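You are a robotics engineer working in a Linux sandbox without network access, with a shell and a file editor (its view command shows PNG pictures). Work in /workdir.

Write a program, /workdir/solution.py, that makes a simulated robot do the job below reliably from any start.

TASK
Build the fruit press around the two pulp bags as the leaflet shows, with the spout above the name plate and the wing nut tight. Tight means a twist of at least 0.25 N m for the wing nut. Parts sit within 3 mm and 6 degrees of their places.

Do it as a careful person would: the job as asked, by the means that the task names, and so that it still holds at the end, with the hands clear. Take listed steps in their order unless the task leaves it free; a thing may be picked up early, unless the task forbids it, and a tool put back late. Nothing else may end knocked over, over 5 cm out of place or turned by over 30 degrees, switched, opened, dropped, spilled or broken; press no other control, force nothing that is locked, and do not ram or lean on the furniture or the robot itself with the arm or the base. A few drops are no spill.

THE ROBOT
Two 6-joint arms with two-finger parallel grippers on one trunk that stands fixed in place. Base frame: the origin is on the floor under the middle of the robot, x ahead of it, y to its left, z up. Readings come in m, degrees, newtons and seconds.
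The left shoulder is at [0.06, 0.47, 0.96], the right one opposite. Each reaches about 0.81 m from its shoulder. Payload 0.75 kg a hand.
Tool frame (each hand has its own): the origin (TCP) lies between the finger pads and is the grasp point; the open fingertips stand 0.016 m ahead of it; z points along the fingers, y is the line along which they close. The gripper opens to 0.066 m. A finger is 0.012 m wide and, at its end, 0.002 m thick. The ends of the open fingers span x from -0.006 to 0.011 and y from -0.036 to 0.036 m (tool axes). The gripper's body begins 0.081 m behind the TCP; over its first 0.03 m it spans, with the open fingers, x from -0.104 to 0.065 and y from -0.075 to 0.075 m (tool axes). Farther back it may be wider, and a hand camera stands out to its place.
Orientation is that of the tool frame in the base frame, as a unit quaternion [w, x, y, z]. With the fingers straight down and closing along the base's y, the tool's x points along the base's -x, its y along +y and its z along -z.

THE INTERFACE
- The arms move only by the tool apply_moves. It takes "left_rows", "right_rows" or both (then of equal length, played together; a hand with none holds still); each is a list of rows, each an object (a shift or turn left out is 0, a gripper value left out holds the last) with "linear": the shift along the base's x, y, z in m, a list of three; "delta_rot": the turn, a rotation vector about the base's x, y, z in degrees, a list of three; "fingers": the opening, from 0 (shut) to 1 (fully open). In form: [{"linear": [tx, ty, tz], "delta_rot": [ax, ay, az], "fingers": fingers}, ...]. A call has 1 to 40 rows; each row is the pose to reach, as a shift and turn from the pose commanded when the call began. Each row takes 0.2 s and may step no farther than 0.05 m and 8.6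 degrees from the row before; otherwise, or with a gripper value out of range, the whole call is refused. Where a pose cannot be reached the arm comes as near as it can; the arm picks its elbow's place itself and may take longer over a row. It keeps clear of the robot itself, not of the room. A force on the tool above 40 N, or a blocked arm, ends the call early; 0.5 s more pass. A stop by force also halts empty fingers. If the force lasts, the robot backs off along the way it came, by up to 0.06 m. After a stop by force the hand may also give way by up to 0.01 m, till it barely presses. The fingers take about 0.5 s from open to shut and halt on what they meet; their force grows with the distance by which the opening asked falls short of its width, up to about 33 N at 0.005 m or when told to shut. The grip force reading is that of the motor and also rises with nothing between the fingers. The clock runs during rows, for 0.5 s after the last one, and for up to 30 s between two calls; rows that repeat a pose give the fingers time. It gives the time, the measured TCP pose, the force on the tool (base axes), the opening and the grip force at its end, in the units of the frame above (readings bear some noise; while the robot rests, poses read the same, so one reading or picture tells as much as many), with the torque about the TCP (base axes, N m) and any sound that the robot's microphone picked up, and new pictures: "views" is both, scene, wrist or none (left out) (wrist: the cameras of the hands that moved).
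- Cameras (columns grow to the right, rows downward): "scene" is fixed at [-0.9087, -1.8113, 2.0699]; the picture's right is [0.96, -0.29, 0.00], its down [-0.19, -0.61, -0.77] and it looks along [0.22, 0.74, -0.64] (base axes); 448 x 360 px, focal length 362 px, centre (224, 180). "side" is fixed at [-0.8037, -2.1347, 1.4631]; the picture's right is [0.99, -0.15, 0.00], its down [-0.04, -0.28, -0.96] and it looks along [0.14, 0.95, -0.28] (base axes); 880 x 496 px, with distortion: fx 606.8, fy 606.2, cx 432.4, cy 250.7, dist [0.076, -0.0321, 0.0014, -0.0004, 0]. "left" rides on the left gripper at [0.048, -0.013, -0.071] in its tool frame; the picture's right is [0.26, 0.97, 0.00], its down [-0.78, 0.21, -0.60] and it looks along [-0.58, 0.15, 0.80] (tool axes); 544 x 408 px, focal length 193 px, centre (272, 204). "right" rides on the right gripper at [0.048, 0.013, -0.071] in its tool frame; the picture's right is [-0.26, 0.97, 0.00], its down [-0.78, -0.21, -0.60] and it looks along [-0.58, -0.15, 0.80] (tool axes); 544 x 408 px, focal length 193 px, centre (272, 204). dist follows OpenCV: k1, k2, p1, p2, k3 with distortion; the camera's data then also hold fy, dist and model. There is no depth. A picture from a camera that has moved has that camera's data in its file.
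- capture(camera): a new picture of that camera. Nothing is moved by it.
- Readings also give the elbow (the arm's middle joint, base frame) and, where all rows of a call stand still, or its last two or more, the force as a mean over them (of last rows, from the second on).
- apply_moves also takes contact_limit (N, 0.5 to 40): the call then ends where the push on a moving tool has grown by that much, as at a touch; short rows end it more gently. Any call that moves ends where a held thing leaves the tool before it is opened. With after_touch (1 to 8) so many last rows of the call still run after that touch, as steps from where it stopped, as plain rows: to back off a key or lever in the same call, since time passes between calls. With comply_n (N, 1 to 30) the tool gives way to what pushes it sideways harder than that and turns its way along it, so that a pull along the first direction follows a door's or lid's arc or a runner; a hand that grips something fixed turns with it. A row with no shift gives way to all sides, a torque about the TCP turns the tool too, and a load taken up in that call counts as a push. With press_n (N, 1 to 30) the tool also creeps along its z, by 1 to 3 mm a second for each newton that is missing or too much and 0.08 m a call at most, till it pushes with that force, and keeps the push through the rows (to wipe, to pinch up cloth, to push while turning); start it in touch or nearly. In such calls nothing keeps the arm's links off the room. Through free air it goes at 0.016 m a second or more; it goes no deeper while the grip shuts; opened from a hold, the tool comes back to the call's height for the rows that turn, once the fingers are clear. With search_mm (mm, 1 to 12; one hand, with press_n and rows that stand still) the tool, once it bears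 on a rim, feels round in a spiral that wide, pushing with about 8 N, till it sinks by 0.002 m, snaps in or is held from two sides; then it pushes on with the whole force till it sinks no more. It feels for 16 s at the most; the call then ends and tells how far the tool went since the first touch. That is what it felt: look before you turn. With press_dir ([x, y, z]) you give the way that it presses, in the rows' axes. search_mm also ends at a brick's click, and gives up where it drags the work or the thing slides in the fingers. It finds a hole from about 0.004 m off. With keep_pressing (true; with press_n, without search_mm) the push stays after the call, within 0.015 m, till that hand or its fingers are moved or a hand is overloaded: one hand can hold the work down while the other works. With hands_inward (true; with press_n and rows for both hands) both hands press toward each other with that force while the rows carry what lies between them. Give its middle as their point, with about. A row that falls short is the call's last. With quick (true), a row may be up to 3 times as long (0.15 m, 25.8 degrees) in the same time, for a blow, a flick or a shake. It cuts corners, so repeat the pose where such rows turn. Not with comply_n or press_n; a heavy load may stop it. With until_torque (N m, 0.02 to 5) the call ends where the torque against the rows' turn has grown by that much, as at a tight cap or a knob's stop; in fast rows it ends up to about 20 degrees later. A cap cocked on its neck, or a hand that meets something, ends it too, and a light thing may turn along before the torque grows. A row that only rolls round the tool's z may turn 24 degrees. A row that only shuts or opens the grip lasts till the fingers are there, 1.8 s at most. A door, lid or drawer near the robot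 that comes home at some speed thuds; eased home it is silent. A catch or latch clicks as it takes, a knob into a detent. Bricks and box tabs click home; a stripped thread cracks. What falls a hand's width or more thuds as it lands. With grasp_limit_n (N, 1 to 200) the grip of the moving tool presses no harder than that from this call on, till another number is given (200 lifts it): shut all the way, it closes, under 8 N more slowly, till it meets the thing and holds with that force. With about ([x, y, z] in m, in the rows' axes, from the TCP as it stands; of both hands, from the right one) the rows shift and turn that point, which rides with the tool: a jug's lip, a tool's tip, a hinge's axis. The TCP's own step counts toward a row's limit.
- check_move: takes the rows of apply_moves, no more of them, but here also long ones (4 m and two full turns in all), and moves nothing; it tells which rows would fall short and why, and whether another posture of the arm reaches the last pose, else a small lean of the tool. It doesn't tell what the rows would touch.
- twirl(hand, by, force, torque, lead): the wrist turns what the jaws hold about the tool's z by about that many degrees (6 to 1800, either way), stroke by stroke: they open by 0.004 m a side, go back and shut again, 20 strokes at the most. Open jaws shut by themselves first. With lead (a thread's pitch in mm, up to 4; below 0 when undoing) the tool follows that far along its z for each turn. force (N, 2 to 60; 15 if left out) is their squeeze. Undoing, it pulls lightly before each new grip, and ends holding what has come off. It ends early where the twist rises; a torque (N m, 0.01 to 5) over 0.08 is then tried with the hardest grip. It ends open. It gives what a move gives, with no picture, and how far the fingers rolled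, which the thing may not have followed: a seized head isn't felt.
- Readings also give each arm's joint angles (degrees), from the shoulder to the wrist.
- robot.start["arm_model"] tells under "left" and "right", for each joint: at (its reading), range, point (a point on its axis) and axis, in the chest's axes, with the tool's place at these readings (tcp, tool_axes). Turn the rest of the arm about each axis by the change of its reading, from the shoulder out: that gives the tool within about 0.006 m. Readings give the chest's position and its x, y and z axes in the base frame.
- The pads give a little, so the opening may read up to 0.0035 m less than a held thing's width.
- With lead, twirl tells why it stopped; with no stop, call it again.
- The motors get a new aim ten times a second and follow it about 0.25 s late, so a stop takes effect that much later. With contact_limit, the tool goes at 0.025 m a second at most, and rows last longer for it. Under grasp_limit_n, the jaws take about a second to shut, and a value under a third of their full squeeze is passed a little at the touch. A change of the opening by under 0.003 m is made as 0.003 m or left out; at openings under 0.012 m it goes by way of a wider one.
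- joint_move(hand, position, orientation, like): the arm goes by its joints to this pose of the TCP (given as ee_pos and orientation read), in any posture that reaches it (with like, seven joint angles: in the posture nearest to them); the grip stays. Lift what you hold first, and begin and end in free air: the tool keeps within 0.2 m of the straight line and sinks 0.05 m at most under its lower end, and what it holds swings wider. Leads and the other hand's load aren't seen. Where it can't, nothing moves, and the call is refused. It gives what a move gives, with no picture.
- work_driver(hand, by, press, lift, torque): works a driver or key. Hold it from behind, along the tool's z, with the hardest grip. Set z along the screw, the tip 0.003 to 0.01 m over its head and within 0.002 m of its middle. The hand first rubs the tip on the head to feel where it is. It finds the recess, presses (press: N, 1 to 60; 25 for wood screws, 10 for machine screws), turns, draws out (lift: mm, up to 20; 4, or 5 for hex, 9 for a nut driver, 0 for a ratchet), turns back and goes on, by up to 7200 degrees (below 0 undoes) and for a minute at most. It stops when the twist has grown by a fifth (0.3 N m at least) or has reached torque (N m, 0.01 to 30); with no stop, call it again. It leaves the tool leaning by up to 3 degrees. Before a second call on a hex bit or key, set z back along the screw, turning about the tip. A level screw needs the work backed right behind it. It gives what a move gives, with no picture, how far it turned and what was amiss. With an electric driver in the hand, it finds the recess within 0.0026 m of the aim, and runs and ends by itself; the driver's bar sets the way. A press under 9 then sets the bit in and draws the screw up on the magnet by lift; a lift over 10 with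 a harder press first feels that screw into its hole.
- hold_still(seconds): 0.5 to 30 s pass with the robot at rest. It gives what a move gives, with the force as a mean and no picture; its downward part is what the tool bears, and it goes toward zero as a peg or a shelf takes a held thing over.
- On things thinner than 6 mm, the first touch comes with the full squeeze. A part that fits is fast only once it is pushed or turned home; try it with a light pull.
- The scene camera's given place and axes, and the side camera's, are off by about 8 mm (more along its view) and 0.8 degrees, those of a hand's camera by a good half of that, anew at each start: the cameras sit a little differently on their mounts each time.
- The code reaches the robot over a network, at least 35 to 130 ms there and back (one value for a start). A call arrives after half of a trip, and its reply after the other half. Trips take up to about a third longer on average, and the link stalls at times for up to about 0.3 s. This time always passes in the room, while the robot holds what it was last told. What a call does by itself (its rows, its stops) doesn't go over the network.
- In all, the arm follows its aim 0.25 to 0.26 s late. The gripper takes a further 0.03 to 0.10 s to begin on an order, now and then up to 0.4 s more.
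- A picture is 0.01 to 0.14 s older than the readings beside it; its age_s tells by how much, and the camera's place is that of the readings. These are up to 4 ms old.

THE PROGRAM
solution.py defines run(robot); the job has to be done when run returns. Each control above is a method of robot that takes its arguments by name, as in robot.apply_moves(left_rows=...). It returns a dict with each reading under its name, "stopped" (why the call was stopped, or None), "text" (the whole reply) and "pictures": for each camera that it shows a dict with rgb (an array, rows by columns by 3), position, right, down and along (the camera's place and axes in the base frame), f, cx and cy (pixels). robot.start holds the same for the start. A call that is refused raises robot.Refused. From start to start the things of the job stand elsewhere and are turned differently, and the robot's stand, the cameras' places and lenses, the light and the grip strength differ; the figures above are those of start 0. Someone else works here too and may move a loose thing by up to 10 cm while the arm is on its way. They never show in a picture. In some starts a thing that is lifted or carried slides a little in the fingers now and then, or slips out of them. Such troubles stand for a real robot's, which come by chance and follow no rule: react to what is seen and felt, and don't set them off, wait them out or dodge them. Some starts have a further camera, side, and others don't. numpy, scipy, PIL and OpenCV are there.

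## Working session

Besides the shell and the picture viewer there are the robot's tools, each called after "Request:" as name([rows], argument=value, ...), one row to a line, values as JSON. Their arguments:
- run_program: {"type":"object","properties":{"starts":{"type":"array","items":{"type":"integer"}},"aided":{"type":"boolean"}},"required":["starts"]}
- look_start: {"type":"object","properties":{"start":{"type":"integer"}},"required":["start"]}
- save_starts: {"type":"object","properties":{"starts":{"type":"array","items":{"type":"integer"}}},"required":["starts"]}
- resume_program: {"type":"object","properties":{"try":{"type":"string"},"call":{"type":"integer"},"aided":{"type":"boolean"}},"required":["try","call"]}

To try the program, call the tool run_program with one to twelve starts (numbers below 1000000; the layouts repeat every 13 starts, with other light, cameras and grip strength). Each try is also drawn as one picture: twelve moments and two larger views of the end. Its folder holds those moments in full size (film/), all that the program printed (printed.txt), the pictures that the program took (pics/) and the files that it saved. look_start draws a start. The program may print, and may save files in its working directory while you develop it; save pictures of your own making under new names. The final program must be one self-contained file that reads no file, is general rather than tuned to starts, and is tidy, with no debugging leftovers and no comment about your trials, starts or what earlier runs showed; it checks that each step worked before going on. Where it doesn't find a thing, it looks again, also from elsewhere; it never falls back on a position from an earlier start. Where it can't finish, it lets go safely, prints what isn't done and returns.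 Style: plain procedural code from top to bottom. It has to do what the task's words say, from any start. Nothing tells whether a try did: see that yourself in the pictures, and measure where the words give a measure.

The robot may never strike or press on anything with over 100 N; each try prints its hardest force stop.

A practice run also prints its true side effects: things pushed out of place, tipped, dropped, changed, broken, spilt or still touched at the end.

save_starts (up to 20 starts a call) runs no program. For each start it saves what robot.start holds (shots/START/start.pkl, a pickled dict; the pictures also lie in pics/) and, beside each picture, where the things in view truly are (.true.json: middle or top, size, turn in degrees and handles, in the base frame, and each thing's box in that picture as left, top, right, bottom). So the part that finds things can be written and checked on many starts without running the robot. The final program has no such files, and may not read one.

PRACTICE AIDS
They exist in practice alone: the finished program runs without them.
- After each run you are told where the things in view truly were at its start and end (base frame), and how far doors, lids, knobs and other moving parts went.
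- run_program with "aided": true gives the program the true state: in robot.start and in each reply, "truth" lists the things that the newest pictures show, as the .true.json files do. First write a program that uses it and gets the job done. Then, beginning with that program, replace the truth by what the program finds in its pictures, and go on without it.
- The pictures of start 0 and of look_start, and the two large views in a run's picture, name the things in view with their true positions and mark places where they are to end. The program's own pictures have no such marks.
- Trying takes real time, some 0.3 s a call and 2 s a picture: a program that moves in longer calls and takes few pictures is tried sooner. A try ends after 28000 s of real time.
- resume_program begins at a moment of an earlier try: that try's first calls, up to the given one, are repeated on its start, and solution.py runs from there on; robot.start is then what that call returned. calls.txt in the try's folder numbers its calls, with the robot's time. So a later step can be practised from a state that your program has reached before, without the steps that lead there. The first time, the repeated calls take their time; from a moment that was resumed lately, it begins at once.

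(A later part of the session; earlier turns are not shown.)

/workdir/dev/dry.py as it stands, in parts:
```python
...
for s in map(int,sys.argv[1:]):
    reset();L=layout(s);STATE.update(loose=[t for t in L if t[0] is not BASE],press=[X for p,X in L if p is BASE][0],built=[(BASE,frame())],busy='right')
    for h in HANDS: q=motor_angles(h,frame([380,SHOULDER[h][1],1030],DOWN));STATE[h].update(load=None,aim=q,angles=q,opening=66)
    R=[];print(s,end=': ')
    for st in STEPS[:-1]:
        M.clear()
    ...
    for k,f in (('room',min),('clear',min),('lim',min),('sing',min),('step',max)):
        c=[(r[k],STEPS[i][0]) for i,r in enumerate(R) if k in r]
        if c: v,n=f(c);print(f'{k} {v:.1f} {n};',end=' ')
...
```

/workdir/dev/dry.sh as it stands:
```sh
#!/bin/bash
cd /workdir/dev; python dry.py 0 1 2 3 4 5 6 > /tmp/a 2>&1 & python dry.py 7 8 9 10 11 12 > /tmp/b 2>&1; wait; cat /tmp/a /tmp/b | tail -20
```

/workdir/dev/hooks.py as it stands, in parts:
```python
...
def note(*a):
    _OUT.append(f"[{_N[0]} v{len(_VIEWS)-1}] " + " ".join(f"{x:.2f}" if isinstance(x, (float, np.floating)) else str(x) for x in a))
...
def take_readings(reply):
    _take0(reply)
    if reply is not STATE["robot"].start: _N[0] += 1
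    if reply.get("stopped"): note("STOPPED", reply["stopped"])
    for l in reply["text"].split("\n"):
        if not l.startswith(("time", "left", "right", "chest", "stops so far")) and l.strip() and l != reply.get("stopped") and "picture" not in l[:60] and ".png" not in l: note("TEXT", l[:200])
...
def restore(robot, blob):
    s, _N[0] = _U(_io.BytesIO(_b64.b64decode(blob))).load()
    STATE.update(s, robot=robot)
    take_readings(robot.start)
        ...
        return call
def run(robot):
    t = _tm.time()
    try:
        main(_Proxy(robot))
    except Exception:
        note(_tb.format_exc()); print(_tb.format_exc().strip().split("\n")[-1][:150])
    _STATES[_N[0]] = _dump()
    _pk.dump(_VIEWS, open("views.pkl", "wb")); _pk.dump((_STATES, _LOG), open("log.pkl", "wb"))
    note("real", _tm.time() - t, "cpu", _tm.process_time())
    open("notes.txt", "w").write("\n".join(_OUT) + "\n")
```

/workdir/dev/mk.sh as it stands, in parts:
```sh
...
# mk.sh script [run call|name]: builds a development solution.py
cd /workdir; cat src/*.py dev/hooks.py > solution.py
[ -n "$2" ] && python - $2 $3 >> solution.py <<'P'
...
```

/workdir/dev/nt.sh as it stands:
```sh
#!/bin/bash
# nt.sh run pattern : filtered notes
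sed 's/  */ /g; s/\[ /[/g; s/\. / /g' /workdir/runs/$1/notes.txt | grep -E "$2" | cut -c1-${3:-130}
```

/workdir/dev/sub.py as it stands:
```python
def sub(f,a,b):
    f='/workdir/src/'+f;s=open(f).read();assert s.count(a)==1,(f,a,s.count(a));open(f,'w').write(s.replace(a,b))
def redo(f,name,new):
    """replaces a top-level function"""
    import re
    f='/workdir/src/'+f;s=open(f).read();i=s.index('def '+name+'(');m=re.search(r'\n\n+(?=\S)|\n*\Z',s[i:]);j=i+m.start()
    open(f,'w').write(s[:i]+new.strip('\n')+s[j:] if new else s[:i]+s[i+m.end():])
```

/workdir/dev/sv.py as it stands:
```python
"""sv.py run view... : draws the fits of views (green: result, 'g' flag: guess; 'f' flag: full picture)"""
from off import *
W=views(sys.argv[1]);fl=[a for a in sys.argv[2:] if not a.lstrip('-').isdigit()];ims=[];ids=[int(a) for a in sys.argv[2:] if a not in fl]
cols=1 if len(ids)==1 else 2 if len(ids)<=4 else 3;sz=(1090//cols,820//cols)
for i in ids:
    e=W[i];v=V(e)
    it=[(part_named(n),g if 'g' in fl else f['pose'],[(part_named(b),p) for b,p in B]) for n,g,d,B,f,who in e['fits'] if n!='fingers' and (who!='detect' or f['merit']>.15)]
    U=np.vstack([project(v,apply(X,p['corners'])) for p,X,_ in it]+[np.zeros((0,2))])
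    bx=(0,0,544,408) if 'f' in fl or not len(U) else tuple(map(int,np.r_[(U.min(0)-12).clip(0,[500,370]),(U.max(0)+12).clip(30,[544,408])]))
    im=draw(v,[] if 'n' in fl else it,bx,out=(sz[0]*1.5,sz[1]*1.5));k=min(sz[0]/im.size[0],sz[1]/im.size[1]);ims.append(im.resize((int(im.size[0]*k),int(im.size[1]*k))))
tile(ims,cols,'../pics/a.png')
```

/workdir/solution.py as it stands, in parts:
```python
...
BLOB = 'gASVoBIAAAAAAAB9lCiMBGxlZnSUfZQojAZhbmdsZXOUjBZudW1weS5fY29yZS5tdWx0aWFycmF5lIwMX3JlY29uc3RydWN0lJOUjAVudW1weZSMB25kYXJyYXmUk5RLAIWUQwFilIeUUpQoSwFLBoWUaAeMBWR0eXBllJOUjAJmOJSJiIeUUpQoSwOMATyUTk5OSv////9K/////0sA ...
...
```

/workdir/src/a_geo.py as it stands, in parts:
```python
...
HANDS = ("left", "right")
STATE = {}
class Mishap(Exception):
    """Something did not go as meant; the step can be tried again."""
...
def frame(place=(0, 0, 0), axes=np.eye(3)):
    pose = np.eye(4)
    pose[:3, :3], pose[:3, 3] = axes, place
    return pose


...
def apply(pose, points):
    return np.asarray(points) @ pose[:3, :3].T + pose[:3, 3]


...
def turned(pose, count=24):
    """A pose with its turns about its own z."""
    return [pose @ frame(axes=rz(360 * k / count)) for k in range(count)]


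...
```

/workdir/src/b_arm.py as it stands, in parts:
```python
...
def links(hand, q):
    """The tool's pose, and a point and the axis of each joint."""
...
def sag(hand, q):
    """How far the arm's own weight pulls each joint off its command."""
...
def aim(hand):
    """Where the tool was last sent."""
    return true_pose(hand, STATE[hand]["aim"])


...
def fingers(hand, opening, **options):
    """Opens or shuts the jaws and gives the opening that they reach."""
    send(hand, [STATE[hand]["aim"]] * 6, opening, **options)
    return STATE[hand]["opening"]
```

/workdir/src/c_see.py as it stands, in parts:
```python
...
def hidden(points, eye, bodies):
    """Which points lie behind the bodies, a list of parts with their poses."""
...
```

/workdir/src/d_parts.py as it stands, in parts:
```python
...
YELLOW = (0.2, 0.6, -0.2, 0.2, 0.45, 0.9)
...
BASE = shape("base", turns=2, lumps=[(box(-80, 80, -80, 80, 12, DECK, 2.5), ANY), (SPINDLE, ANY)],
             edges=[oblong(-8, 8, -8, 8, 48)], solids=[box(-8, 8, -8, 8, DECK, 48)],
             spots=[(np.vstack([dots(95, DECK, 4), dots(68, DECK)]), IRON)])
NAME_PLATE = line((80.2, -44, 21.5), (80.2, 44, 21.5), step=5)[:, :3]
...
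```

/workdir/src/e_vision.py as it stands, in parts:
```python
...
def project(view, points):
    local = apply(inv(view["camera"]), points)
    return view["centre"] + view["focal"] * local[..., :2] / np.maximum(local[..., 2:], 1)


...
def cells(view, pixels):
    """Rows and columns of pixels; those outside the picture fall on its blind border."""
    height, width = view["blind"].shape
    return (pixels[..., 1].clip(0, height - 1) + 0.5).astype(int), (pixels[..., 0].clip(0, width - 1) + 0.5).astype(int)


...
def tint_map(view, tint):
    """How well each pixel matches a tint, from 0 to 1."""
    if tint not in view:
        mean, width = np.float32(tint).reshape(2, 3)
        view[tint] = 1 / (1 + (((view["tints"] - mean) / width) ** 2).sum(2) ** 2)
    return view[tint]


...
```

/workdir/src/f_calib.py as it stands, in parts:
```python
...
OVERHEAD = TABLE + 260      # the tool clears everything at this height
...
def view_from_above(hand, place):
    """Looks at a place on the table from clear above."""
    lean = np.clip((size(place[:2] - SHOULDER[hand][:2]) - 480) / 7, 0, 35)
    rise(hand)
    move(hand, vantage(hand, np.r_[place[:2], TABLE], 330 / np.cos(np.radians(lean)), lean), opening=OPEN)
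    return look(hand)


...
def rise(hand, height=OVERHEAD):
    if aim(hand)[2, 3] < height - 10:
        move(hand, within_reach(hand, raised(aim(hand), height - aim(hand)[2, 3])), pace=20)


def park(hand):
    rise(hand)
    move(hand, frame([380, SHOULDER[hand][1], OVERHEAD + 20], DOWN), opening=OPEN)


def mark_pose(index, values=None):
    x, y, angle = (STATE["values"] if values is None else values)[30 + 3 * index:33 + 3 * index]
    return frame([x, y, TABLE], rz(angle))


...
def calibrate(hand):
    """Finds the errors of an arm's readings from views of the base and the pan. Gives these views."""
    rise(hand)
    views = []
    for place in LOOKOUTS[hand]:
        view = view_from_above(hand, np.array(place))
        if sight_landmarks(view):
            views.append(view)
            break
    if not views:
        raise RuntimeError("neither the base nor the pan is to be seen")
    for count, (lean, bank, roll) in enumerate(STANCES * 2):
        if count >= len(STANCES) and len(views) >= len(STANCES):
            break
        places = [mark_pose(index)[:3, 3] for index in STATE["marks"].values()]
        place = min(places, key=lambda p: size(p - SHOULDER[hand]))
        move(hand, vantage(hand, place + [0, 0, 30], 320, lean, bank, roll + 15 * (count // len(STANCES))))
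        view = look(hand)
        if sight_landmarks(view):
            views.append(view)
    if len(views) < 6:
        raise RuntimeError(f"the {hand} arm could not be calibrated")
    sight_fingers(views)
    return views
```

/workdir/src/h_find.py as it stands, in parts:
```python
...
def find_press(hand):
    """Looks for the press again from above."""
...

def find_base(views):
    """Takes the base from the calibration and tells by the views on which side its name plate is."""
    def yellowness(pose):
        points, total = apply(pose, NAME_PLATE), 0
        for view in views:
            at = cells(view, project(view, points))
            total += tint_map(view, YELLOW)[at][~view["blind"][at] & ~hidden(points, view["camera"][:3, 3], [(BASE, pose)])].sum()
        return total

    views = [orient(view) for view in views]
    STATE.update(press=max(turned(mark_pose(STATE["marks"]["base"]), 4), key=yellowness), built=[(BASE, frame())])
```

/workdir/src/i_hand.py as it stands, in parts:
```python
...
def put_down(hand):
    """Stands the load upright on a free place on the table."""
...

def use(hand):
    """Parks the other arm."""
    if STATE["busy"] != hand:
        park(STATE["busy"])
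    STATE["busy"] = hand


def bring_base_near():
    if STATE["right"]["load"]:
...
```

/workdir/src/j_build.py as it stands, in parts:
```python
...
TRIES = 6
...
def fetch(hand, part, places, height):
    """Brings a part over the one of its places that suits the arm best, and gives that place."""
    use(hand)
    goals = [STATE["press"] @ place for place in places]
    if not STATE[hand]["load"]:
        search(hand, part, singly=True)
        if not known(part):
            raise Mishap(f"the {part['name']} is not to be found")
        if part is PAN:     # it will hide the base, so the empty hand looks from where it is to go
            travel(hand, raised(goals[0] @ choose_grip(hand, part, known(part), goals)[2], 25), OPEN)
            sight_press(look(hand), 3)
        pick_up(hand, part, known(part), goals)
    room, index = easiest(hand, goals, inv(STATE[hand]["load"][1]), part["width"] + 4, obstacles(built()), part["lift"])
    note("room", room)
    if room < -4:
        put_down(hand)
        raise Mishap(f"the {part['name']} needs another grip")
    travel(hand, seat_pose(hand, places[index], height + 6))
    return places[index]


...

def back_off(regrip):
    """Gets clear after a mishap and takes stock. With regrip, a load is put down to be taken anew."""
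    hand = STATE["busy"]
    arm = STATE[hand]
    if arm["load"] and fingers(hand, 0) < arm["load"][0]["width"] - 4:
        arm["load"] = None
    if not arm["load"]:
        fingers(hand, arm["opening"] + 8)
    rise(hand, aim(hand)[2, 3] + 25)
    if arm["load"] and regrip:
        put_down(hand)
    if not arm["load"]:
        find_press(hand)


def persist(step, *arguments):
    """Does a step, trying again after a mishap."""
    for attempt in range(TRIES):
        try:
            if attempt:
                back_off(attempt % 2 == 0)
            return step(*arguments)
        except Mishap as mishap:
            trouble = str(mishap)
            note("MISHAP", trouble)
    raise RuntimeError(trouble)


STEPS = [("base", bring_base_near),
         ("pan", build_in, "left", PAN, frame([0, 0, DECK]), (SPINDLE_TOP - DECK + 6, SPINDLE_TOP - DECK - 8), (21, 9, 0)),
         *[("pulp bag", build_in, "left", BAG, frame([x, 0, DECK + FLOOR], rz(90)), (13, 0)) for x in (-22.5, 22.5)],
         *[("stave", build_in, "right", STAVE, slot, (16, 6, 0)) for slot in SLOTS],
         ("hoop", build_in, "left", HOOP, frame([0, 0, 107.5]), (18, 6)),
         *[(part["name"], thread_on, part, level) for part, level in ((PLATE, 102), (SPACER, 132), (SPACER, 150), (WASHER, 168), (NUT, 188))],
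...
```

Request:
resume_program(try="025_start0", call=786)

```text
start 0: the program ran to its end; ended at 2656 s after 161 calls; force stops 0; side effects: none; picture: runs/030_start0/film.png
truly, at the start (base frame, m): press base middle [0.547, 0.023, 0.851], turned -88.0 degrees; juice pan middle [0.541, 0.205, 0.763], turned -86.0 degrees; pulp bag middle [0.634, 0.364, 0.781], turned -2.0 degrees; pulp bag middle [0.636, 0.424, 0.781], turned -2.0 degrees; basket stave middle [0.557, -0.141, 0.798], turned -71.0 degrees; basket stave middle [0.574, -0.19, 0.798], turned -71.0 degrees; basket stave middle [0.591, -0.239, 0.798], turned -71.0 degrees; basket stave middle [0.607, -0.288, 0.798], turned -71.0 degrees; basket stave middle [0.611, -0.123, 0.798], turned -71.0 degrees; basket stave middle [0.627, -0.172, 0.798], turned -71.0 degrees; basket stave middle [0.644, -0.221, 0.798], turned -71.0 degrees; basket stave middle [0.66, -0.271, 0.798], turned -71.0 degrees; basket hoop middle [0.46, 0.425, 0.758], turned -72.0 degrees; pressing plate middle [0.496, -0.42, 0.765], turned -75.0 degrees; spacer block middle [0.484, -0.102, 0.759], turned -88.0 degrees; spacer block middle [0.484, -0.171, 0.759], turned -106.0 degrees
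truly, at the end (base frame, m): press base middle [0.339, -0.115, 0.851], turned -103.0 degrees; juice pan middle [0.328, -0.112, 0.795], turned -105.0 degrees; pulp bag middle [0.319, -0.112, 0.826], turned -104.0 degrees; basket stave middle [0.387, -0.127, 0.829], turned 75.0 degrees; basket stave middle [0.297, -0.14, 0.829], turned -59.0 degrees; basket stave middle [0.326, -0.163, 0.829], turned -14.0 degrees; basket stave middle [0.364, -0.157, 0.829], turned 31.0 degrees; basket hoop middle [0.339, -0.116, 0.866], turned 148.0 degrees; pressing plate middle [0.34, -0.115, 0.868], turned -26.0 degrees; spacer block middle [0.339, -0.115, 0.892], turned -163.0 degrees; spacer block middle [0.338, -0.116, 0.91], turned -92.0 degrees; thrust washer middle [0.34, -0.115, 0.923], turned -92.0 degrees; wing nut middle [0.339, -0.115, 0.941], turned 131.0 degrees; passion fruit sorbet round middle [0.5, 0.715, 0.765], turned -90.0 degrees; pulp dish middle [0.635, 0.394, 0.755], turned -92.0 degrees; coconut sorbet round middle [0.57, 0.715, 0.765], turned -90.0 degrees
```

```bash
cd /workdir/dev; ./nt.sh 030_start0 "NUT|TWIST|STOP|TEXT|Err|MISH|SITS|down" 90 | cut -d']' -f2- | tr '\n' ';'
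```

```text
 down 6.00 [0.4 0.4 0.2 0.2 -0.1 0.2]; down 0 [0.3 0.4 -0.3 -0.1 -0.1 0.2]; SITS wing nut 0.55 0.58 [-0.8 0.2 -1.8 -0.1 -0.2 -0.3]; NUT 0.46 [0.3 -0.1 186.3] 0.78 178.42; NUT 0.58 [0.5 0.1 183.4] 0.39 -92.63; NUT 0.61 [0.3 -0.1 182.6] 0.29 87.10; NUT 0.59 [0.4 -0.2 181.5] 0.54 -93.27; NUT 0.60 [0.5 -0 180.9] 0.14 86.82; NUT 0.62 [0.6 0.2 180.1] 0.05 -93.62; NUT 0.59 [0.4 0.1 179.4] 0.38 86.59; NUT 0.59 [0.5 0 178.6] 0.59 -92.63; NUT 0.58 [0.4 0.2 177.6] 0.20 86.51; NUT 0.55 [0.6 0.1 176.7] 0.45 -93.67; NUT 0.57 [0.5 0 175.9] 0.39 86.42; NUT 0.52 [0.7 0.1 175.2] 0.46 -93.25; STOPPED stopped in row 16 (right hand): the torque grew by the amount asked; the; TWIST 0.28 0.11; TWIST 0.31 0.11; TWIST 0.38 0.11; TWIST 0.41 0.11; TWIST 0.44 0.11; TWIST 0.45 0.11; TWIST 0.50 0.11; TWIST 0.55 0.11; TWIST 0.49 0.11; TWIST 0.46 0.11; TWIST 0.35 0.11; TWIST 0.41 0.11; TWIST 0.23 0.11; TWIST 0.43 0.11; TWIST 0.28 0.11; TWIST 0.43 0.11; TWIST 0.61 0.11; NUT 0.55 [0.9 0.7 174.7] 0.17 144.62;
```

```bash
cd /workdir/dev; cat > ../src/z_run.py <<'E'


# ---------------------------------------------------------------- the job

def begin(robot):
    STATE.update(robot=robot, left={}, right={}, values=np.zeros(30), sightings=[], marks={}, misfit=0.0,
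                 loose=[], built=[], press=frame(), busy="right", brought=False, step=0)
    take_readings(robot.start)
    for hand in HANDS:
        angles = STATE[hand]["angles"]
        STATE[hand].update(load=None, aim=angles, command=links(hand, angles - sag(hand, angles))[0])


def leave():
    """Puts down what is held and takes the hand clear."""
    for _ in range(3):
        try:
            let_off(True)
            return park(STATE["busy"])
        except (Mishap, STATE["robot"].Refused) as mishap:
            print(f"Trouble in getting clear: {mishap}.")


def run(robot):
    begin(robot)
    try:
        while STATE["step"] < len(STEPS):
            note("STEP", STATE["step"], STEPS[STATE["step"]][0], STATE["reply"]["time"])
            persist(*STEPS[STATE["step"]][1:])
            STATE["step"] += 1
        print("The press is built and the wing nut is tight.")
    except RuntimeError as trouble:
        print(f"Gave up, as {trouble}. Not done: {', '.join(step[0] for step in STEPS[STATE['step']:])}.")
    leave()
E
python - <<'E'
from sub import *
redo('j_build.py','back_off','''
def let_off(unload):
    """Gets the hand off whatever it touches. With unload, it puts down what it holds."""
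    hand = STATE["busy"]
    arm = STATE[hand]
    if arm["load"] and fingers(hand, 0) < max(1, arm["load"][0]["width"] - 12):
        arm["load"] = None
    if not arm["load"]:
        fingers(hand, arm["opening"] + 8)
    rise(hand, min(aim(hand)[2, 3] + 25, OVERHEAD + 20))
    if arm["load"] and unload:
        put_down(hand)
''')
redo('j_build.py','persist','''
def persist(step, *arguments):
    """Does a step, trying again after a mishap; every other time a load is put down and taken anew."""
    for attempt in range(TRIES):
        try:
            if attempt:
                let_off(attempt % 2 == 0)
                if STATE["built"] and not STATE[STATE["busy"]]["load"]:
                    find_press(STATE["busy"])
            return step(*arguments)
        except (Mishap, STATE["robot"].Refused) as mishap:
            trouble = str(mishap)
            note("MISHAP", trouble)
    raise RuntimeError(trouble)
''')
sub('j_build.py','STEPS = [("base", bring_base_near),','STEPS = [("calibration", find_base),\n         ("base", bring_base_near),')
redo('h_find.py','find_base','''
def find_base():
    """Calibrates both arms, which also measures the base, and tells by the views on which side its name plate is."""
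    def yellowness(pose):
        points, total = apply(pose, NAME_PLATE), 0
        for view in map(orient, views):
            at = cells(view, project(view, points))
            total += tint_map(view, YELLOW)[at][~view["blind"][at] & ~hidden(points, view["camera"][:3, 3], [(BASE, pose)])].sum()
        return total

    views = calibrate("left") + calibrate("right")
    if "base" not in STATE["marks"]:
        raise Mishap("the base is not to be seen")
    STATE.update(press=max(turned(mark_pose(STATE["marks"]["base"]), 4), key=yellowness), built=[(BASE, frame())])
''')
redo('i_hand.py','use','')
sub('f_calib.py','def mark_pose(','''def use(hand):
    """Parks the other arm."""
    if STATE["busy"] != hand:
        park(STATE["busy"])
    STATE["busy"] = hand


def mark_pose(''')
sub('f_calib.py','''    rise(hand)
    views = []''','''    use(hand)
    views = []''')
sub('f_calib.py','RuntimeError("neither','Mishap("neither')
sub('f_calib.py','RuntimeError(f"the {hand} arm','Mishap(f"the {hand} arm')
s=open('hooks.py').read()
s=s.replace('def run(robot):\n','_run0, _begin0 = run, begin\ndef begin(robot):\n    restore(robot, BLOB) if "BLOB" in globals() else _begin0(robot)\ndef run(robot):\n')
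open('hooks.py','w').write(s)
E
cat > s5.py <<'E'
def main(robot):
    _run0(robot)
E
sed -i "s/for st in STEPS\[:-1\]:/for st in STEPS[1:-1]:/; s/busy='right')/busy='right',brought=False)/; s/STEPS\[i\]\[0\]/STEPS[i+1][0]/" dry.py;  ./dry.sh | grep -E '!|\(|Err'; ./mk.sh s5
cat > sm.sh <<'E'
#!/bin/bash
# sm.sh RUNNUMBER: the troubles of all starts of a run
for d in /workdir/runs/$1_start*; do echo "== $(basename $d)"; sed 's/  */ /g; s/stopped in row [0-9]* (\([a-z]*\) hand): //; s/; the commanded.*//; s/(the readings.*//' $d/notes.txt | awk '/STEP/{s=$4":"$5} /MISHAP|TEXT|Error/{print s, $0}' | cut -c1-110; done
E
chmod +x sm.sh
```

```text
(no output)
```

Request:
run_program(starts=[14,15,16,17,19,24])

```text
start 14: the program did not end by itself; ended at 157 s after 48 calls; force stops 0; side effects: none; picture: runs/031_start14/film.png
truly, at the start (base frame, m): press base middle [0.578, -0.07, 0.851], turned -91.0 degrees; juice pan middle [0.482, 0.125, 0.763], turned -85.0 degrees; pulp bag middle [0.646, 0.23, 0.781], turned -3.0 degrees; pulp bag middle [0.649, 0.29, 0.781], turned -3.0 degrees; basket stave middle [0.583, -0.232, 0.798], turned -91.0 degrees; basket stave middle [0.581, -0.284, 0.798], turned -91.0 degrees; basket stave middle [0.58, -0.336, 0.798], turned -91.0 degrees; basket stave middle [0.579, -0.388, 0.798], turned -91.0 degrees; basket stave middle [0.638, -0.233, 0.798], turned -91.0 degrees; basket stave middle [0.637, -0.285, 0.798], turned -91.0 degrees; basket stave middle [0.636, -0.337, 0.798], turned -91.0 degrees; basket stave middle [0.635, -0.389, 0.798], turned -91.0 degrees; basket hoop middle [0.499, 0.311, 0.758], turned -76.0 degrees; pressing plate middle [0.489, -0.489, 0.765], turned -83.0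 degrees; spacer block middle [0.369, -0.181, 0.759], turned -90.0 degrees; spacer block middle [0.465, -0.229, 0.759], turned -84.0 degrees
truly, at the end (base frame, m): press base middle [0.578, -0.07, 0.851], turned -91.0 degrees; juice pan middle [0.482, 0.125, 0.763], turned -85.0 degrees; pulp bag middle [0.646, 0.23, 0.781], turned -3.0 degrees; pulp bag middle [0.649, 0.29, 0.781], turned -3.0 degrees; basket stave middle [0.583, -0.232, 0.798], turned -91.0 degrees; basket stave middle [0.581, -0.284, 0.798], turned -91.0 degrees; basket stave middle [0.58, -0.336, 0.798], turned -91.0 degrees; basket stave middle [0.579, -0.388, 0.798], turned -91.0 degrees; basket stave middle [0.638, -0.233, 0.798], turned -91.0 degrees; basket stave middle [0.637, -0.285, 0.798], turned -91.0 degrees; basket stave middle [0.636, -0.337, 0.798], turned -91.0 degrees; basket stave middle [0.635, -0.389, 0.798], turned -91.0 degrees; basket hoop middle [0.499, 0.311, 0.758], turned -76.0 degrees; pressing plate middle [0.489, -0.489, 0.765], turned -83.0 degrees; spacer block middle [0.369, -0.181, 0.759], turned -90.0 degrees; spacer block middle [0.465, -0.229, 0.759], turned -84.0 degrees

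start 15: the program ran to its end; ended at 1377 s after 479 calls; force stops 0; side effects: none; picture: runs/031_start15/film.png
truly, at the start (base frame, m): press base middle [0.517, -0.158, 0.851], turned -88.0 degrees; juice pan middle [0.503, 0.026, 0.763], turned -85.0 degrees; pulp bag middle [0.661, 0.065, 0.781], turned 2.0 degrees; pulp bag middle [0.66, 0.125, 0.781], turned 2.0 degrees; basket stave middle [0.557, -0.305, 0.798], turned -72.0 degrees; basket stave middle [0.573, -0.354, 0.798], turned -72.0 degrees; basket stave middle [0.589, -0.404, 0.798], turned -72.0 degrees; basket stave middle [0.605, -0.454, 0.798], turned -72.0 degrees; basket stave middle [0.611, -0.288, 0.798], turned -72.0 degrees; basket stave middle [0.626, -0.337, 0.798], turned -72.0 degrees; basket stave middle [0.642, -0.387, 0.798], turned -72.0 degrees; basket stave middle [0.658, -0.437, 0.798], turned -72.0 degrees; basket hoop middle [0.412, 0.208, 0.758], turned -79.0 degrees; pressing plate middle [0.552, -0.591, 0.765], turned -64.0 degrees; spacer block middle [0.459, -0.336, 0.759], turned -87.0 degrees; spacer block middle [0.374, -0.297, 0.759], turned -59.0 degrees
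truly, at the end (base frame, m): press base middle [0.323, -0.131, 0.851], turned -101.0 degrees; juice pan middle [0.312, -0.129, 0.795], turned -100.0 degrees; pulp bag middle [0.661, 0.065, 0.781], turned 2.0 degrees; pulp bag middle [0.346, -0.14, 0.826], turned -101.0 degrees; basket stave middle [0.557, -0.305, 0.798], turned -72.0 degrees; basket stave middle [0.573, -0.354, 0.798], turned -72.0 degrees; basket stave middle [0.589, -0.404, 0.798], turned -72.0 degrees; basket stave middle [0.605, -0.454, 0.798], turned -72.0 degrees; basket stave middle [0.611, -0.288, 0.798], turned -72.0 degrees; basket stave middle [0.626, -0.337, 0.798], turned -72.0 degrees; basket stave middle [0.642, -0.387, 0.798], turned -72.0 degrees; basket stave middle [0.658, -0.437, 0.798], turned -72.0 degrees; basket hoop middle [0.412, 0.208, 0.758], turned -79.0 degrees; pressing plate middle [0.552, -0.591, 0.765], turned -64.0 degrees; spacer block middle [0.459, -0.336, 0.759], turned -87.0 degrees; spacer block middle [0.266, -0.478, 0.759], turned -74.0 degrees
Gave up, as the pulp bag does not sit at its place. Not done: pulp bag, pulp bag, stave, stave, stave, stave, stave, stave, stave, stave, hoop, pressing plate, spacer, spacer, washer, wing nut, tightening.

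start 16: the program ran to its end; ended at 1105 s after 395 calls; force stops 5, the hardest at 48 N; side effects: none; picture: runs/031_start16/film.png
truly, at the start (base frame, m): press base middle [0.561, -0.191, 0.851], turned -86.0 degrees; juice pan middle [0.506, 0.014, 0.763], turned -88.0 degrees; pulp bag middle [0.711, 0.178, 0.781], turned 14.0 degrees; pulp bag middle [0.696, 0.236, 0.781], turned 14.0 degrees; basket stave middle [0.564, -0.336, 0.798], turned -89.0 degrees; basket stave middle [0.565, -0.388, 0.798], turned -89.0 degrees; basket stave middle [0.566, -0.44, 0.798], turned -89.0 degrees; basket stave middle [0.567, -0.492, 0.798], turned -89.0 degrees; basket stave middle [0.62, -0.335, 0.798], turned -89.0 degrees; basket stave middle [0.621, -0.387, 0.798], turned -89.0 degrees; basket stave middle [0.622, -0.439, 0.798], turned -89.0 degrees; basket stave middle [0.623, -0.491, 0.798], turned -89.0 degrees; basket hoop middle [0.419, 0.235, 0.758], turned -88.0 degrees; pressing plate middle [0.537, -0.585, 0.765], turned -79.0 degrees; spacer block middle [0.402, -0.247, 0.759], turned -91.0 degrees; spacer block middle [0.49, -0.349, 0.759], turned -91.0 degrees
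truly, at the end (base frame, m): press base middle [0.324, -0.135, 0.851], turned -102.0 degrees; juice pan middle [0.313, -0.134, 0.795], turned -102.0 degrees; pulp bag middle [0.3, -0.144, 0.826], turned -92.0 degrees; pulp bag middle [0.344, -0.144, 0.826], turned -102.0 degrees; basket stave middle [0.564, -0.336, 0.798], turned -89.0 degrees; basket stave middle [0.565, -0.388, 0.798], turned -89.0 degrees; basket stave middle [0.566, -0.44, 0.798], turned -89.0 degrees; basket stave middle [0.567, -0.492, 0.798], turned -89.0 degrees; basket stave middle [0.62, -0.335, 0.798], turned -89.0 degrees; basket stave middle [0.621, -0.387, 0.798], turned -89.0 degrees; basket stave middle [0.622, -0.439, 0.798], turned -89.0 degrees; basket stave middle [0.623, -0.491, 0.798], turned -89.0 degrees; basket hoop middle [0.419, 0.235, 0.758], turned -88.0 degrees; pressing plate middle [0.537, -0.585, 0.765], turned -79.0 degrees; spacer block middle [0.275, -0.501, 0.759], turned -136.0 degrees; spacer block middle [0.49, -0.349, 0.759], turned -91.0 degrees
Gave up, as stopped in row 13 (left hand): the force on the tool passed its limit at 47 N (the readings are from after the stop); the commanded pose is now the measured one. Not done: pulp bag, stave, stave, stave, stave, stave, stave, stave, stave, hoop, pressing plate, spacer, spacer, washer, wing nut, tightening.

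start 17: the program ran to its end; ended at 1385 s after 475 calls; force stops 0; side effects: none; picture: runs/031_start17/film.png
truly, at the start (base frame, m): press base middle [0.542, -0.063, 0.851], turned -80.0 degrees; juice pan middle [0.505, 0.146, 0.763], turned -90.0 degrees; pulp bag middle [0.65, 0.245, 0.781], turned 0.0 degrees; pulp bag middle [0.65, 0.305, 0.781], turned 0.0 degrees; basket stave middle [0.557, -0.22, 0.798], turned -87.0 degrees; basket stave middle [0.56, -0.272, 0.798], turned -87.0 degrees; basket stave middle [0.563, -0.324, 0.798], turned -87.0 degrees; basket stave middle [0.566, -0.376, 0.798], turned -87.0 degrees; basket stave middle [0.613, -0.217, 0.798], turned -87.0 degrees; basket stave middle [0.616, -0.269, 0.798], turned -87.0 degrees; basket stave middle [0.619, -0.321, 0.798], turned -87.0 degrees; basket stave middle [0.622, -0.373, 0.798], turned -87.0 degrees; basket hoop middle [0.515, 0.334, 0.758], turned -87.0 degrees; pressing plate middle [0.603, -0.534, 0.765], turned -56.0 degrees; spacer block middle [0.473, -0.211, 0.759], turned -102.0 degrees; spacer block middle [0.455, -0.322, 0.759], turned -70.0 degrees
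truly, at the end (base frame, m): press base middle [0.344, -0.116, 0.851], turned -97.0 degrees; juice pan middle [0.333, -0.115, 0.795], turned -97.0 degrees; pulp bag middle [0.65, 0.245, 0.781], turned 0.0 degrees; pulp bag middle [0.261, 0.205, 0.777], turned 135.0 degrees; basket stave middle [0.557, -0.22, 0.798], turned -87.0 degrees; basket stave middle [0.56, -0.272, 0.798], turned -87.0 degrees; basket stave middle [0.563, -0.324, 0.798], turned -87.0 degrees; basket stave middle [0.566, -0.376, 0.798], turned -87.0 degrees; basket stave middle [0.613, -0.217, 0.798], turned -87.0 degrees; basket stave middle [0.616, -0.269, 0.798], turned -87.0 degrees; basket stave middle [0.619, -0.321, 0.798], turned -87.0 degrees; basket stave middle [0.622, -0.373, 0.798], turned -87.0 degrees; basket hoop middle [0.515, 0.334, 0.758], turned -87.0 degrees; pressing plate middle [0.603, -0.534, 0.765], turned -56.0 degrees; spacer block middle [0.499, -0.266, 0.759], turned -110.0 degrees; spacer block middle [0.455, -0.322, 0.759], turned -70.0 degrees
Gave up, as the pulp bag does not go down. Not done: pulp bag, pulp bag, stave, stave, stave, stave, stave, stave, stave, stave, hoop, pressing plate, spacer, spacer, washer, wing nut, tightening.

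start 19: the program ran to its end; ended at 1998 s after 720 calls; force stops 0; side effects: none; picture: runs/031_start19/film.png
truly, at the start (base frame, m): press base middle [0.561, -0.081, 0.851], turned -86.0 degrees; juice pan middle [0.504, 0.111, 0.763], turned -95.0 degrees; pulp bag middle [0.675, 0.288, 0.781], turned 24.0 degrees; pulp bag middle [0.65, 0.343, 0.781], turned 24.0 degrees; basket stave middle [0.572, -0.244, 0.798], turned -81.0 degrees; basket stave middle [0.58, -0.295, 0.798], turned -81.0 degrees; basket stave middle [0.588, -0.347, 0.798], turned -81.0 degrees; basket stave middle [0.596, -0.398, 0.798], turned -81.0 degrees; basket stave middle [0.627, -0.235, 0.798], turned -81.0 degrees; basket stave middle [0.635, -0.287, 0.798], turned -81.0 degrees; basket stave middle [0.643, -0.338, 0.798], turned -81.0 degrees; basket stave middle [0.651, -0.389, 0.798], turned -81.0 degrees; basket hoop middle [0.451, 0.297, 0.758], turned -125.0 degrees; pressing plate middle [0.533, -0.512, 0.765], turned -91.0 degrees; spacer block middle [0.383, -0.173, 0.759], turned -91.0 degrees; spacer block middle [0.454, -0.291, 0.759], turned -93.0 degrees
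truly, at the end (base frame, m): press base middle [0.334, -0.127, 0.851], turned -99.0 degrees; juice pan middle [0.323, -0.126, 0.795], turned -99.0 degrees; pulp bag middle [0.31, -0.124, 0.826], turned -99.0 degrees; pulp bag middle [0.355, -0.133, 0.826], turned -101.0 degrees; basket stave middle [0.306, -0.087, 0.829], turned -144.0 degrees; basket stave middle [0.382, -0.135, 0.829], turned 81.0 degrees; basket stave middle [0.342, -0.079, 0.829], turned 172.0 degrees; basket stave middle [0.374, -0.098, 0.829], turned 126.0 degrees; basket stave middle [0.294, -0.156, 0.829], turned -55.0 degrees; basket stave middle [0.326, -0.175, 0.829], turned -10.0 degrees; basket stave middle [0.286, -0.119, 0.829], turned -99.0 degrees; basket stave middle [0.363, -0.167, 0.829], turned 36.0 degrees; basket hoop middle [0.335, -0.128, 0.866], turned -61.0 degrees; pressing plate middle [0.335, -0.127, 0.868], turned -40.0 degrees; spacer block middle [0.334, -0.127, 0.892], turned -88.0 degrees; spacer block middle [0.454, -0.291, 0.759], turned -93.0 degrees
Gave up, as a place is out of reach. Not done: spacer, washer, wing nut, tightening.

start 24: the program did not end by itself; ended at 125 s after 41 calls; force stops 0; side effects: none; picture: runs/031_start24/film.png
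truly, at the start (base frame, m): press base middle [0.577, -0.181, 0.851], turned -78.0 degrees; juice pan middle [0.541, 0.009, 0.763], turned -92.0 degrees; pulp bag middle [0.665, 0.178, 0.781], turned 12.0 degrees; pulp bag middle [0.653, 0.237, 0.781], turned 12.0 degrees; basket stave middle [0.573, -0.328, 0.798], turned -85.0 degrees; basket stave middle [0.577, -0.38, 0.798], turned -85.0 degrees; basket stave middle [0.582, -0.432, 0.798], turned -85.0 degrees; basket stave middle [0.586, -0.484, 0.798], turned -85.0 degrees; basket stave middle [0.629, -0.323, 0.798], turned -85.0 degrees; basket stave middle [0.633, -0.375, 0.798], turned -85.0 degrees; basket stave middle [0.638, -0.427, 0.798], turned -85.0 degrees; basket stave middle [0.642, -0.479, 0.798], turned -85.0 degrees; basket hoop middle [0.375, 0.186, 0.758], turned -73.0 degrees; pressing plate middle [0.494, -0.623, 0.765], turned -121.0 degrees; spacer block middle [0.501, -0.325, 0.759], turned -92.0 degrees; spacer block middle [0.49, -0.455, 0.759], turned -109.0 degrees
truly, at the end (base frame, m): press base middle [0.577, -0.181, 0.851], turned -78.0 degrees; juice pan middle [0.541, 0.009, 0.763], turned -92.0 degrees; pulp bag middle [0.665, 0.178, 0.781], turned 12.0 degrees; pulp bag middle [0.653, 0.237, 0.781], turned 12.0 degrees; basket stave middle [0.573, -0.328, 0.798], turned -85.0 degrees; basket stave middle [0.577, -0.38, 0.798], turned -85.0 degrees; basket stave middle [0.582, -0.432, 0.798], turned -85.0 degrees; basket stave middle [0.586, -0.484, 0.798], turned -85.0 degrees; basket stave middle [0.629, -0.323, 0.798], turned -85.0 degrees; basket stave middle [0.633, -0.375, 0.798], turned -85.0 degrees; basket stave middle [0.638, -0.427, 0.798], turned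 -85.0 degrees; basket stave middle [0.642, -0.479, 0.798], turned -85.0 degrees; basket hoop middle [0.375, 0.186, 0.758], turned -73.0 degrees; pressing plate middle [0.494, -0.623, 0.765], turned -121.0 degrees; spacer block middle [0.501, -0.325, 0.759], turned -92.0 degrees; spacer block middle [0.49, -0.455, 0.759], turned -109.0 degrees
```

```bash
cd /workdir/dev; ./sm.sh 031
```

```text
== 031_start14
== 031_start15
3:pulp [299 v51] MISHAP the pulp bag does not go down
3:pulp [338 v52] MISHAP the pulp bag does not go down
3:pulp [356 v55] MISHAP the pulp bag does not sit at its place
3:pulp [414 v59] MISHAP the pulp bag does not go down
3:pulp [432 v62] MISHAP the pulp bag does not sit at its place
3:pulp [474 v68] MISHAP the pulp bag does not sit at its place
== 031_start16
4:pulp [360 v62] MISHAP the pulp bag does not sit at its place
4:pulp [366 v63] MISHAP the force on the tool passed its limit at 48 N 
4:pulp [372 v64] MISHAP the force on the tool passed its limit at 46 N 
4:pulp [378 v65] MISHAP the force on the tool passed its limit at 45 N 
4:pulp [384 v66] MISHAP the force on the tool passed its limit at 42 N 
4:pulp [390 v67] MISHAP the force on the tool passed its limit at 47 N 
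== 031_start17
1:base [68 v26] MISHAP the spacer is not where it was
3:pulp [227 v45] MISHAP the pulp bag needs another grip
3:pulp [294 v51] MISHAP the pulp bag does not go down
3:pulp [311 v54] MISHAP the pulp bag does not sit at its place
3:pulp [370 v58] MISHAP the pulp bag does not go down
3:pulp [387 v61] MISHAP the pulp bag does not sit at its place
3:pulp [462 v68] MISHAP the pulp bag does not go down
== 031_start19
13:hoop [591 v96] MISHAP the hoop is not where it was
16:spacer [697 v114] MISHAP a place is out of reach
16:spacer [701 v115] MISHAP a place is out of reach
16:spacer [705 v116] MISHAP a place is out of reach
16:spacer [709 v117] MISHAP a place is out of reach
16:spacer [713 v118] MISHAP a place is out of reach
16:spacer [717 v119] MISHAP a place is out of reach
== 031_start24sed: can't read /workdir/runs/031_start14/notes.txt: No such file or directory
sed: can't read /workdir/runs/031_start24/notes.txt: No such file or directory
```

```bash
cd /workdir/runs; ls -la --time-style=full-iso 031_start14 031_start24 | grep -v '^d' | cut -c24-; ls -ld --time-style=full-iso 030_start0/film.png 031*/film.png | cut -c30-; cat 031_start14/printed.txt 031_start24/printed.txt; tail -2 031_start14/calls.txt; free -m; cat /sys/fs/cgroup/memory.max /sys/fs/cgroup/memory.events 2>/dev/null; cd ../dev; ./nt.sh 031_start15 "^\[(2[4-9])" 90 | tail -22
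```

```text
nt    1058 1970-01-01 00:00:00.000000000 +0000 calls.txt
nt 1294541 1970-01-01 00:00:00.000000000 +0000 film.png
nt       0 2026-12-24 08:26:50.953170423 +0000 printed.txt
nt   76135 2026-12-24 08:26:50.628004100 +0000 solution.py



nt     899 1970-01-01 00:00:00.000000000 +0000 calls.txt
nt 1178204 1970-01-01 00:00:00.000000000 +0000 film.png
nt       0 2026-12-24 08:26:50.401468408 +0000 printed.txt
nt   76135 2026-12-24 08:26:50.065457688 +0000 solution.py
269 1970-01-01 00:00:00.000000000 +0000 030_start0/film.png
541 1970-01-01 00:00:00.000000000 +0000 031_start14/film.png
799 1970-01-01 00:00:00.000000000 +0000 031_start15/film.png
633 1970-01-01 00:00:00.000000000 +0000 031_start16/film.png
896 1970-01-01 00:00:00.000000000 +0000 031_start17/film.png
635 1970-01-01 00:00:00.000000000 +0000 031_start19/film.png
204 1970-01-01 00:00:00.000000000 +0000 031_start24/film.png
47 156.4 s apply_moves
48 157.2 s apply_moves
               total        used        free      shared  buff/cache   available
Mem:            3984         344        3606          13         254        3640
Swap:              0           0           0
[24 v8] sight_fingers fingers 0.65 0.92 [-0.4 -0.1 1.9 -0 -0 0.1]
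[244 v48] sight_loose pulp bag 0.44 0.49 [-1.2 0.5 0.3 0 0 -0.1]
[251 v49] sight_load pulp bag 0.41 0.45 [-0.2 0.6 1.2 -0 -0.2 0.4]
[251 v49] sight_load pulp bag 0.42 0.52 [2.7 0.6 3.6 0.3 -9.2 1.1]
[251 v49] room 5.77
[262 v50] sight_load pulp bag 0.40 0.48 [0.4 -0.4 0.9 -0.3 -0.2 0.1]
[262 v50] sight_load pulp bag 0.43 0.59 [-0 -3.5 2 -8.5 1 0.6]
[262 v50] sight_press base 0.46 0.65 [0.6 -0.7 1.6 -0.1 0.1 -0.2]
[262 v50] miss [-1 -1.2 0.5 0.2 0.5 -0.3]
[267 v51] sight_load pulp bag 0.42 0.50 [0.3 0 0.2 -0.2 -0.3 0 ]
[267 v51] sight_load pulp bag 0.48 0.62 [-0.2 -2.6 1.6 -7.8 1 0.7]
[267 v51] sight_press base 0.47 0.67 [-0.1 0 0.1 -0 0 -0.1]
[267 v51] miss [0.6 -0.8 1.4 -0.1 0.1 0.1]
[270 v51] down 0 [0.2 -0.7 4.1 -1 -0.3 0.5]
[278 v51] down 0 [0.6 -0.9 4.1 -0.6 -0 0.1]
[285 v51] down 0 [-0 -1 4 -0.8 -0.3 -0.1]
[291 v51] down 0 [-0.5 0.1 4.3 -0.6 -0.4 -0.1]
[299 v51] down 0 [1.4 -1.5 4 -0.8 -0.6 0.3]
[299 v51] MISHAP the pulp bag does not go down
```

```bash
cd /workdir/dev; for s in 15 16 17 19; do ./nt.sh 031_start$s "SITS (pulp|pan)" 90 | cut -d' ' -f2,4-; ./nt.sh 031_start$s "\] down" | awk '{printf "%s:%s ", $4, $7}' | cut -c1-260; echo; done;  python sv.py 031_start16 56 57 59 60 61 62
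```

```text
v47] pan 0.42 0.42 [0.8 -0.4 1.8 0.3 0.2 0.1]
v54] pulp bag 0.01 0.02 [0.2 -0 0.1 0 0.2 -0 ]
v55] pulp bag 0.01 0.01 [0.1 -0.5 0.1 0.3 0 -0.1]
v61] pulp bag 0.01 0.02 [0.1 -0 0.1 0 0.1 -0 ]
v62] pulp bag 0.01 0.01 [-0.5 -0.1 -0.2 0 -0.3 0 ]
v67] pulp bag 0.44 0.53 [1.8 -3.4 2.9 1.1 -1.4 0.8]
v68] pulp bag 0.35 0.43 [-0.6 -3.5 1.3 2.4 1 -0.3]
162.00:-0.2 9:0.7 0:2.1 0:4.1 0:4.1 0:4 0:4.3 0:4 0:4.3 0:4 0:3.8 0:3.8 0:4.1 0:4.3 0:4.2 0:4.2 0:4.6 0:4.1 0:3.8 0:2.4 

v50] pan 0.47 0.47 [0.8 -0.4 2.1 -0.1 -0.1 -0.2]
v54] pulp bag 0.51 0.53 [-0.7 -0.3 1.5 -0.1 -2.3 0.5]
v61] pulp bag 0.18 0.44 [0.3 -5.8 3.2 4.3 -1.6 7.1]
v62] pulp bag 0.19 0.41 [-3.7 -8.6 3.9 4 1.1 10.2]
162.00:4.1 162.00:-3.7 9:6.1 9:7.4 9:3.5 9:-0.7 0:1.9 0:2.4 0:3.5 

v43] pan 0.50 0.50 [0.3 0.2 1.6 0.1 -0.1 -0.4]
v53] pulp bag 0.04 0.04 [-0.3 -0.1 -0.1 0.1 -0.3 0.1]
v54] pulp bag 0.03 0.07 [-1.1 7.2 -2.1 -5 -3.8 5.9]
v60] pulp bag 0.02 0.04 [-0.1 -0 -0 -0 -0.1 0.1]
v61] pulp bag 0.02 0.04 [-1.9 0.7 -1.3 -0.6 -1.2 0.7]
162.00:0.3 9:6.4 9:7.1 9:1.1 0:1.8 0:5.2 0:5.4 0:5.3 0:5.3 0:5.3 0:5.7 0:5.6 0:5.9 0:5.7 0:5.7 0:5.9 0:5.5 0:6.3 0:5.7 0:5.6 

v41] pan 0.53 0.53 [0 0.1 2.4 -0 0.1 -0.7]
v46] pulp bag 0.60 0.64 [-0.2 -1 1.5 0.2 -1.7 -0.4]
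v50] pulp bag 0.59 0.55 [-0.3 -0 1.2 -0.2 -1.8 0.7]
162.00:-3.6 9:8 9:8.7 9:0.1 0:5 0:2.3 0:1.9 0:1.5 6:0.4 0:0.6 6:0.2 0:1.3 6:4.4 6:-2.3 0:0.1 6:-0.4 0:-0.1 6:5 6:-0.7 0:-0.8 6:0.7 0:-0.4 6:-0.1 0:0.1 6:0.8 0:0.9 6:0.6 92.00:-0.7 0:0.5 62.00:0.1 0:-0.4 
```

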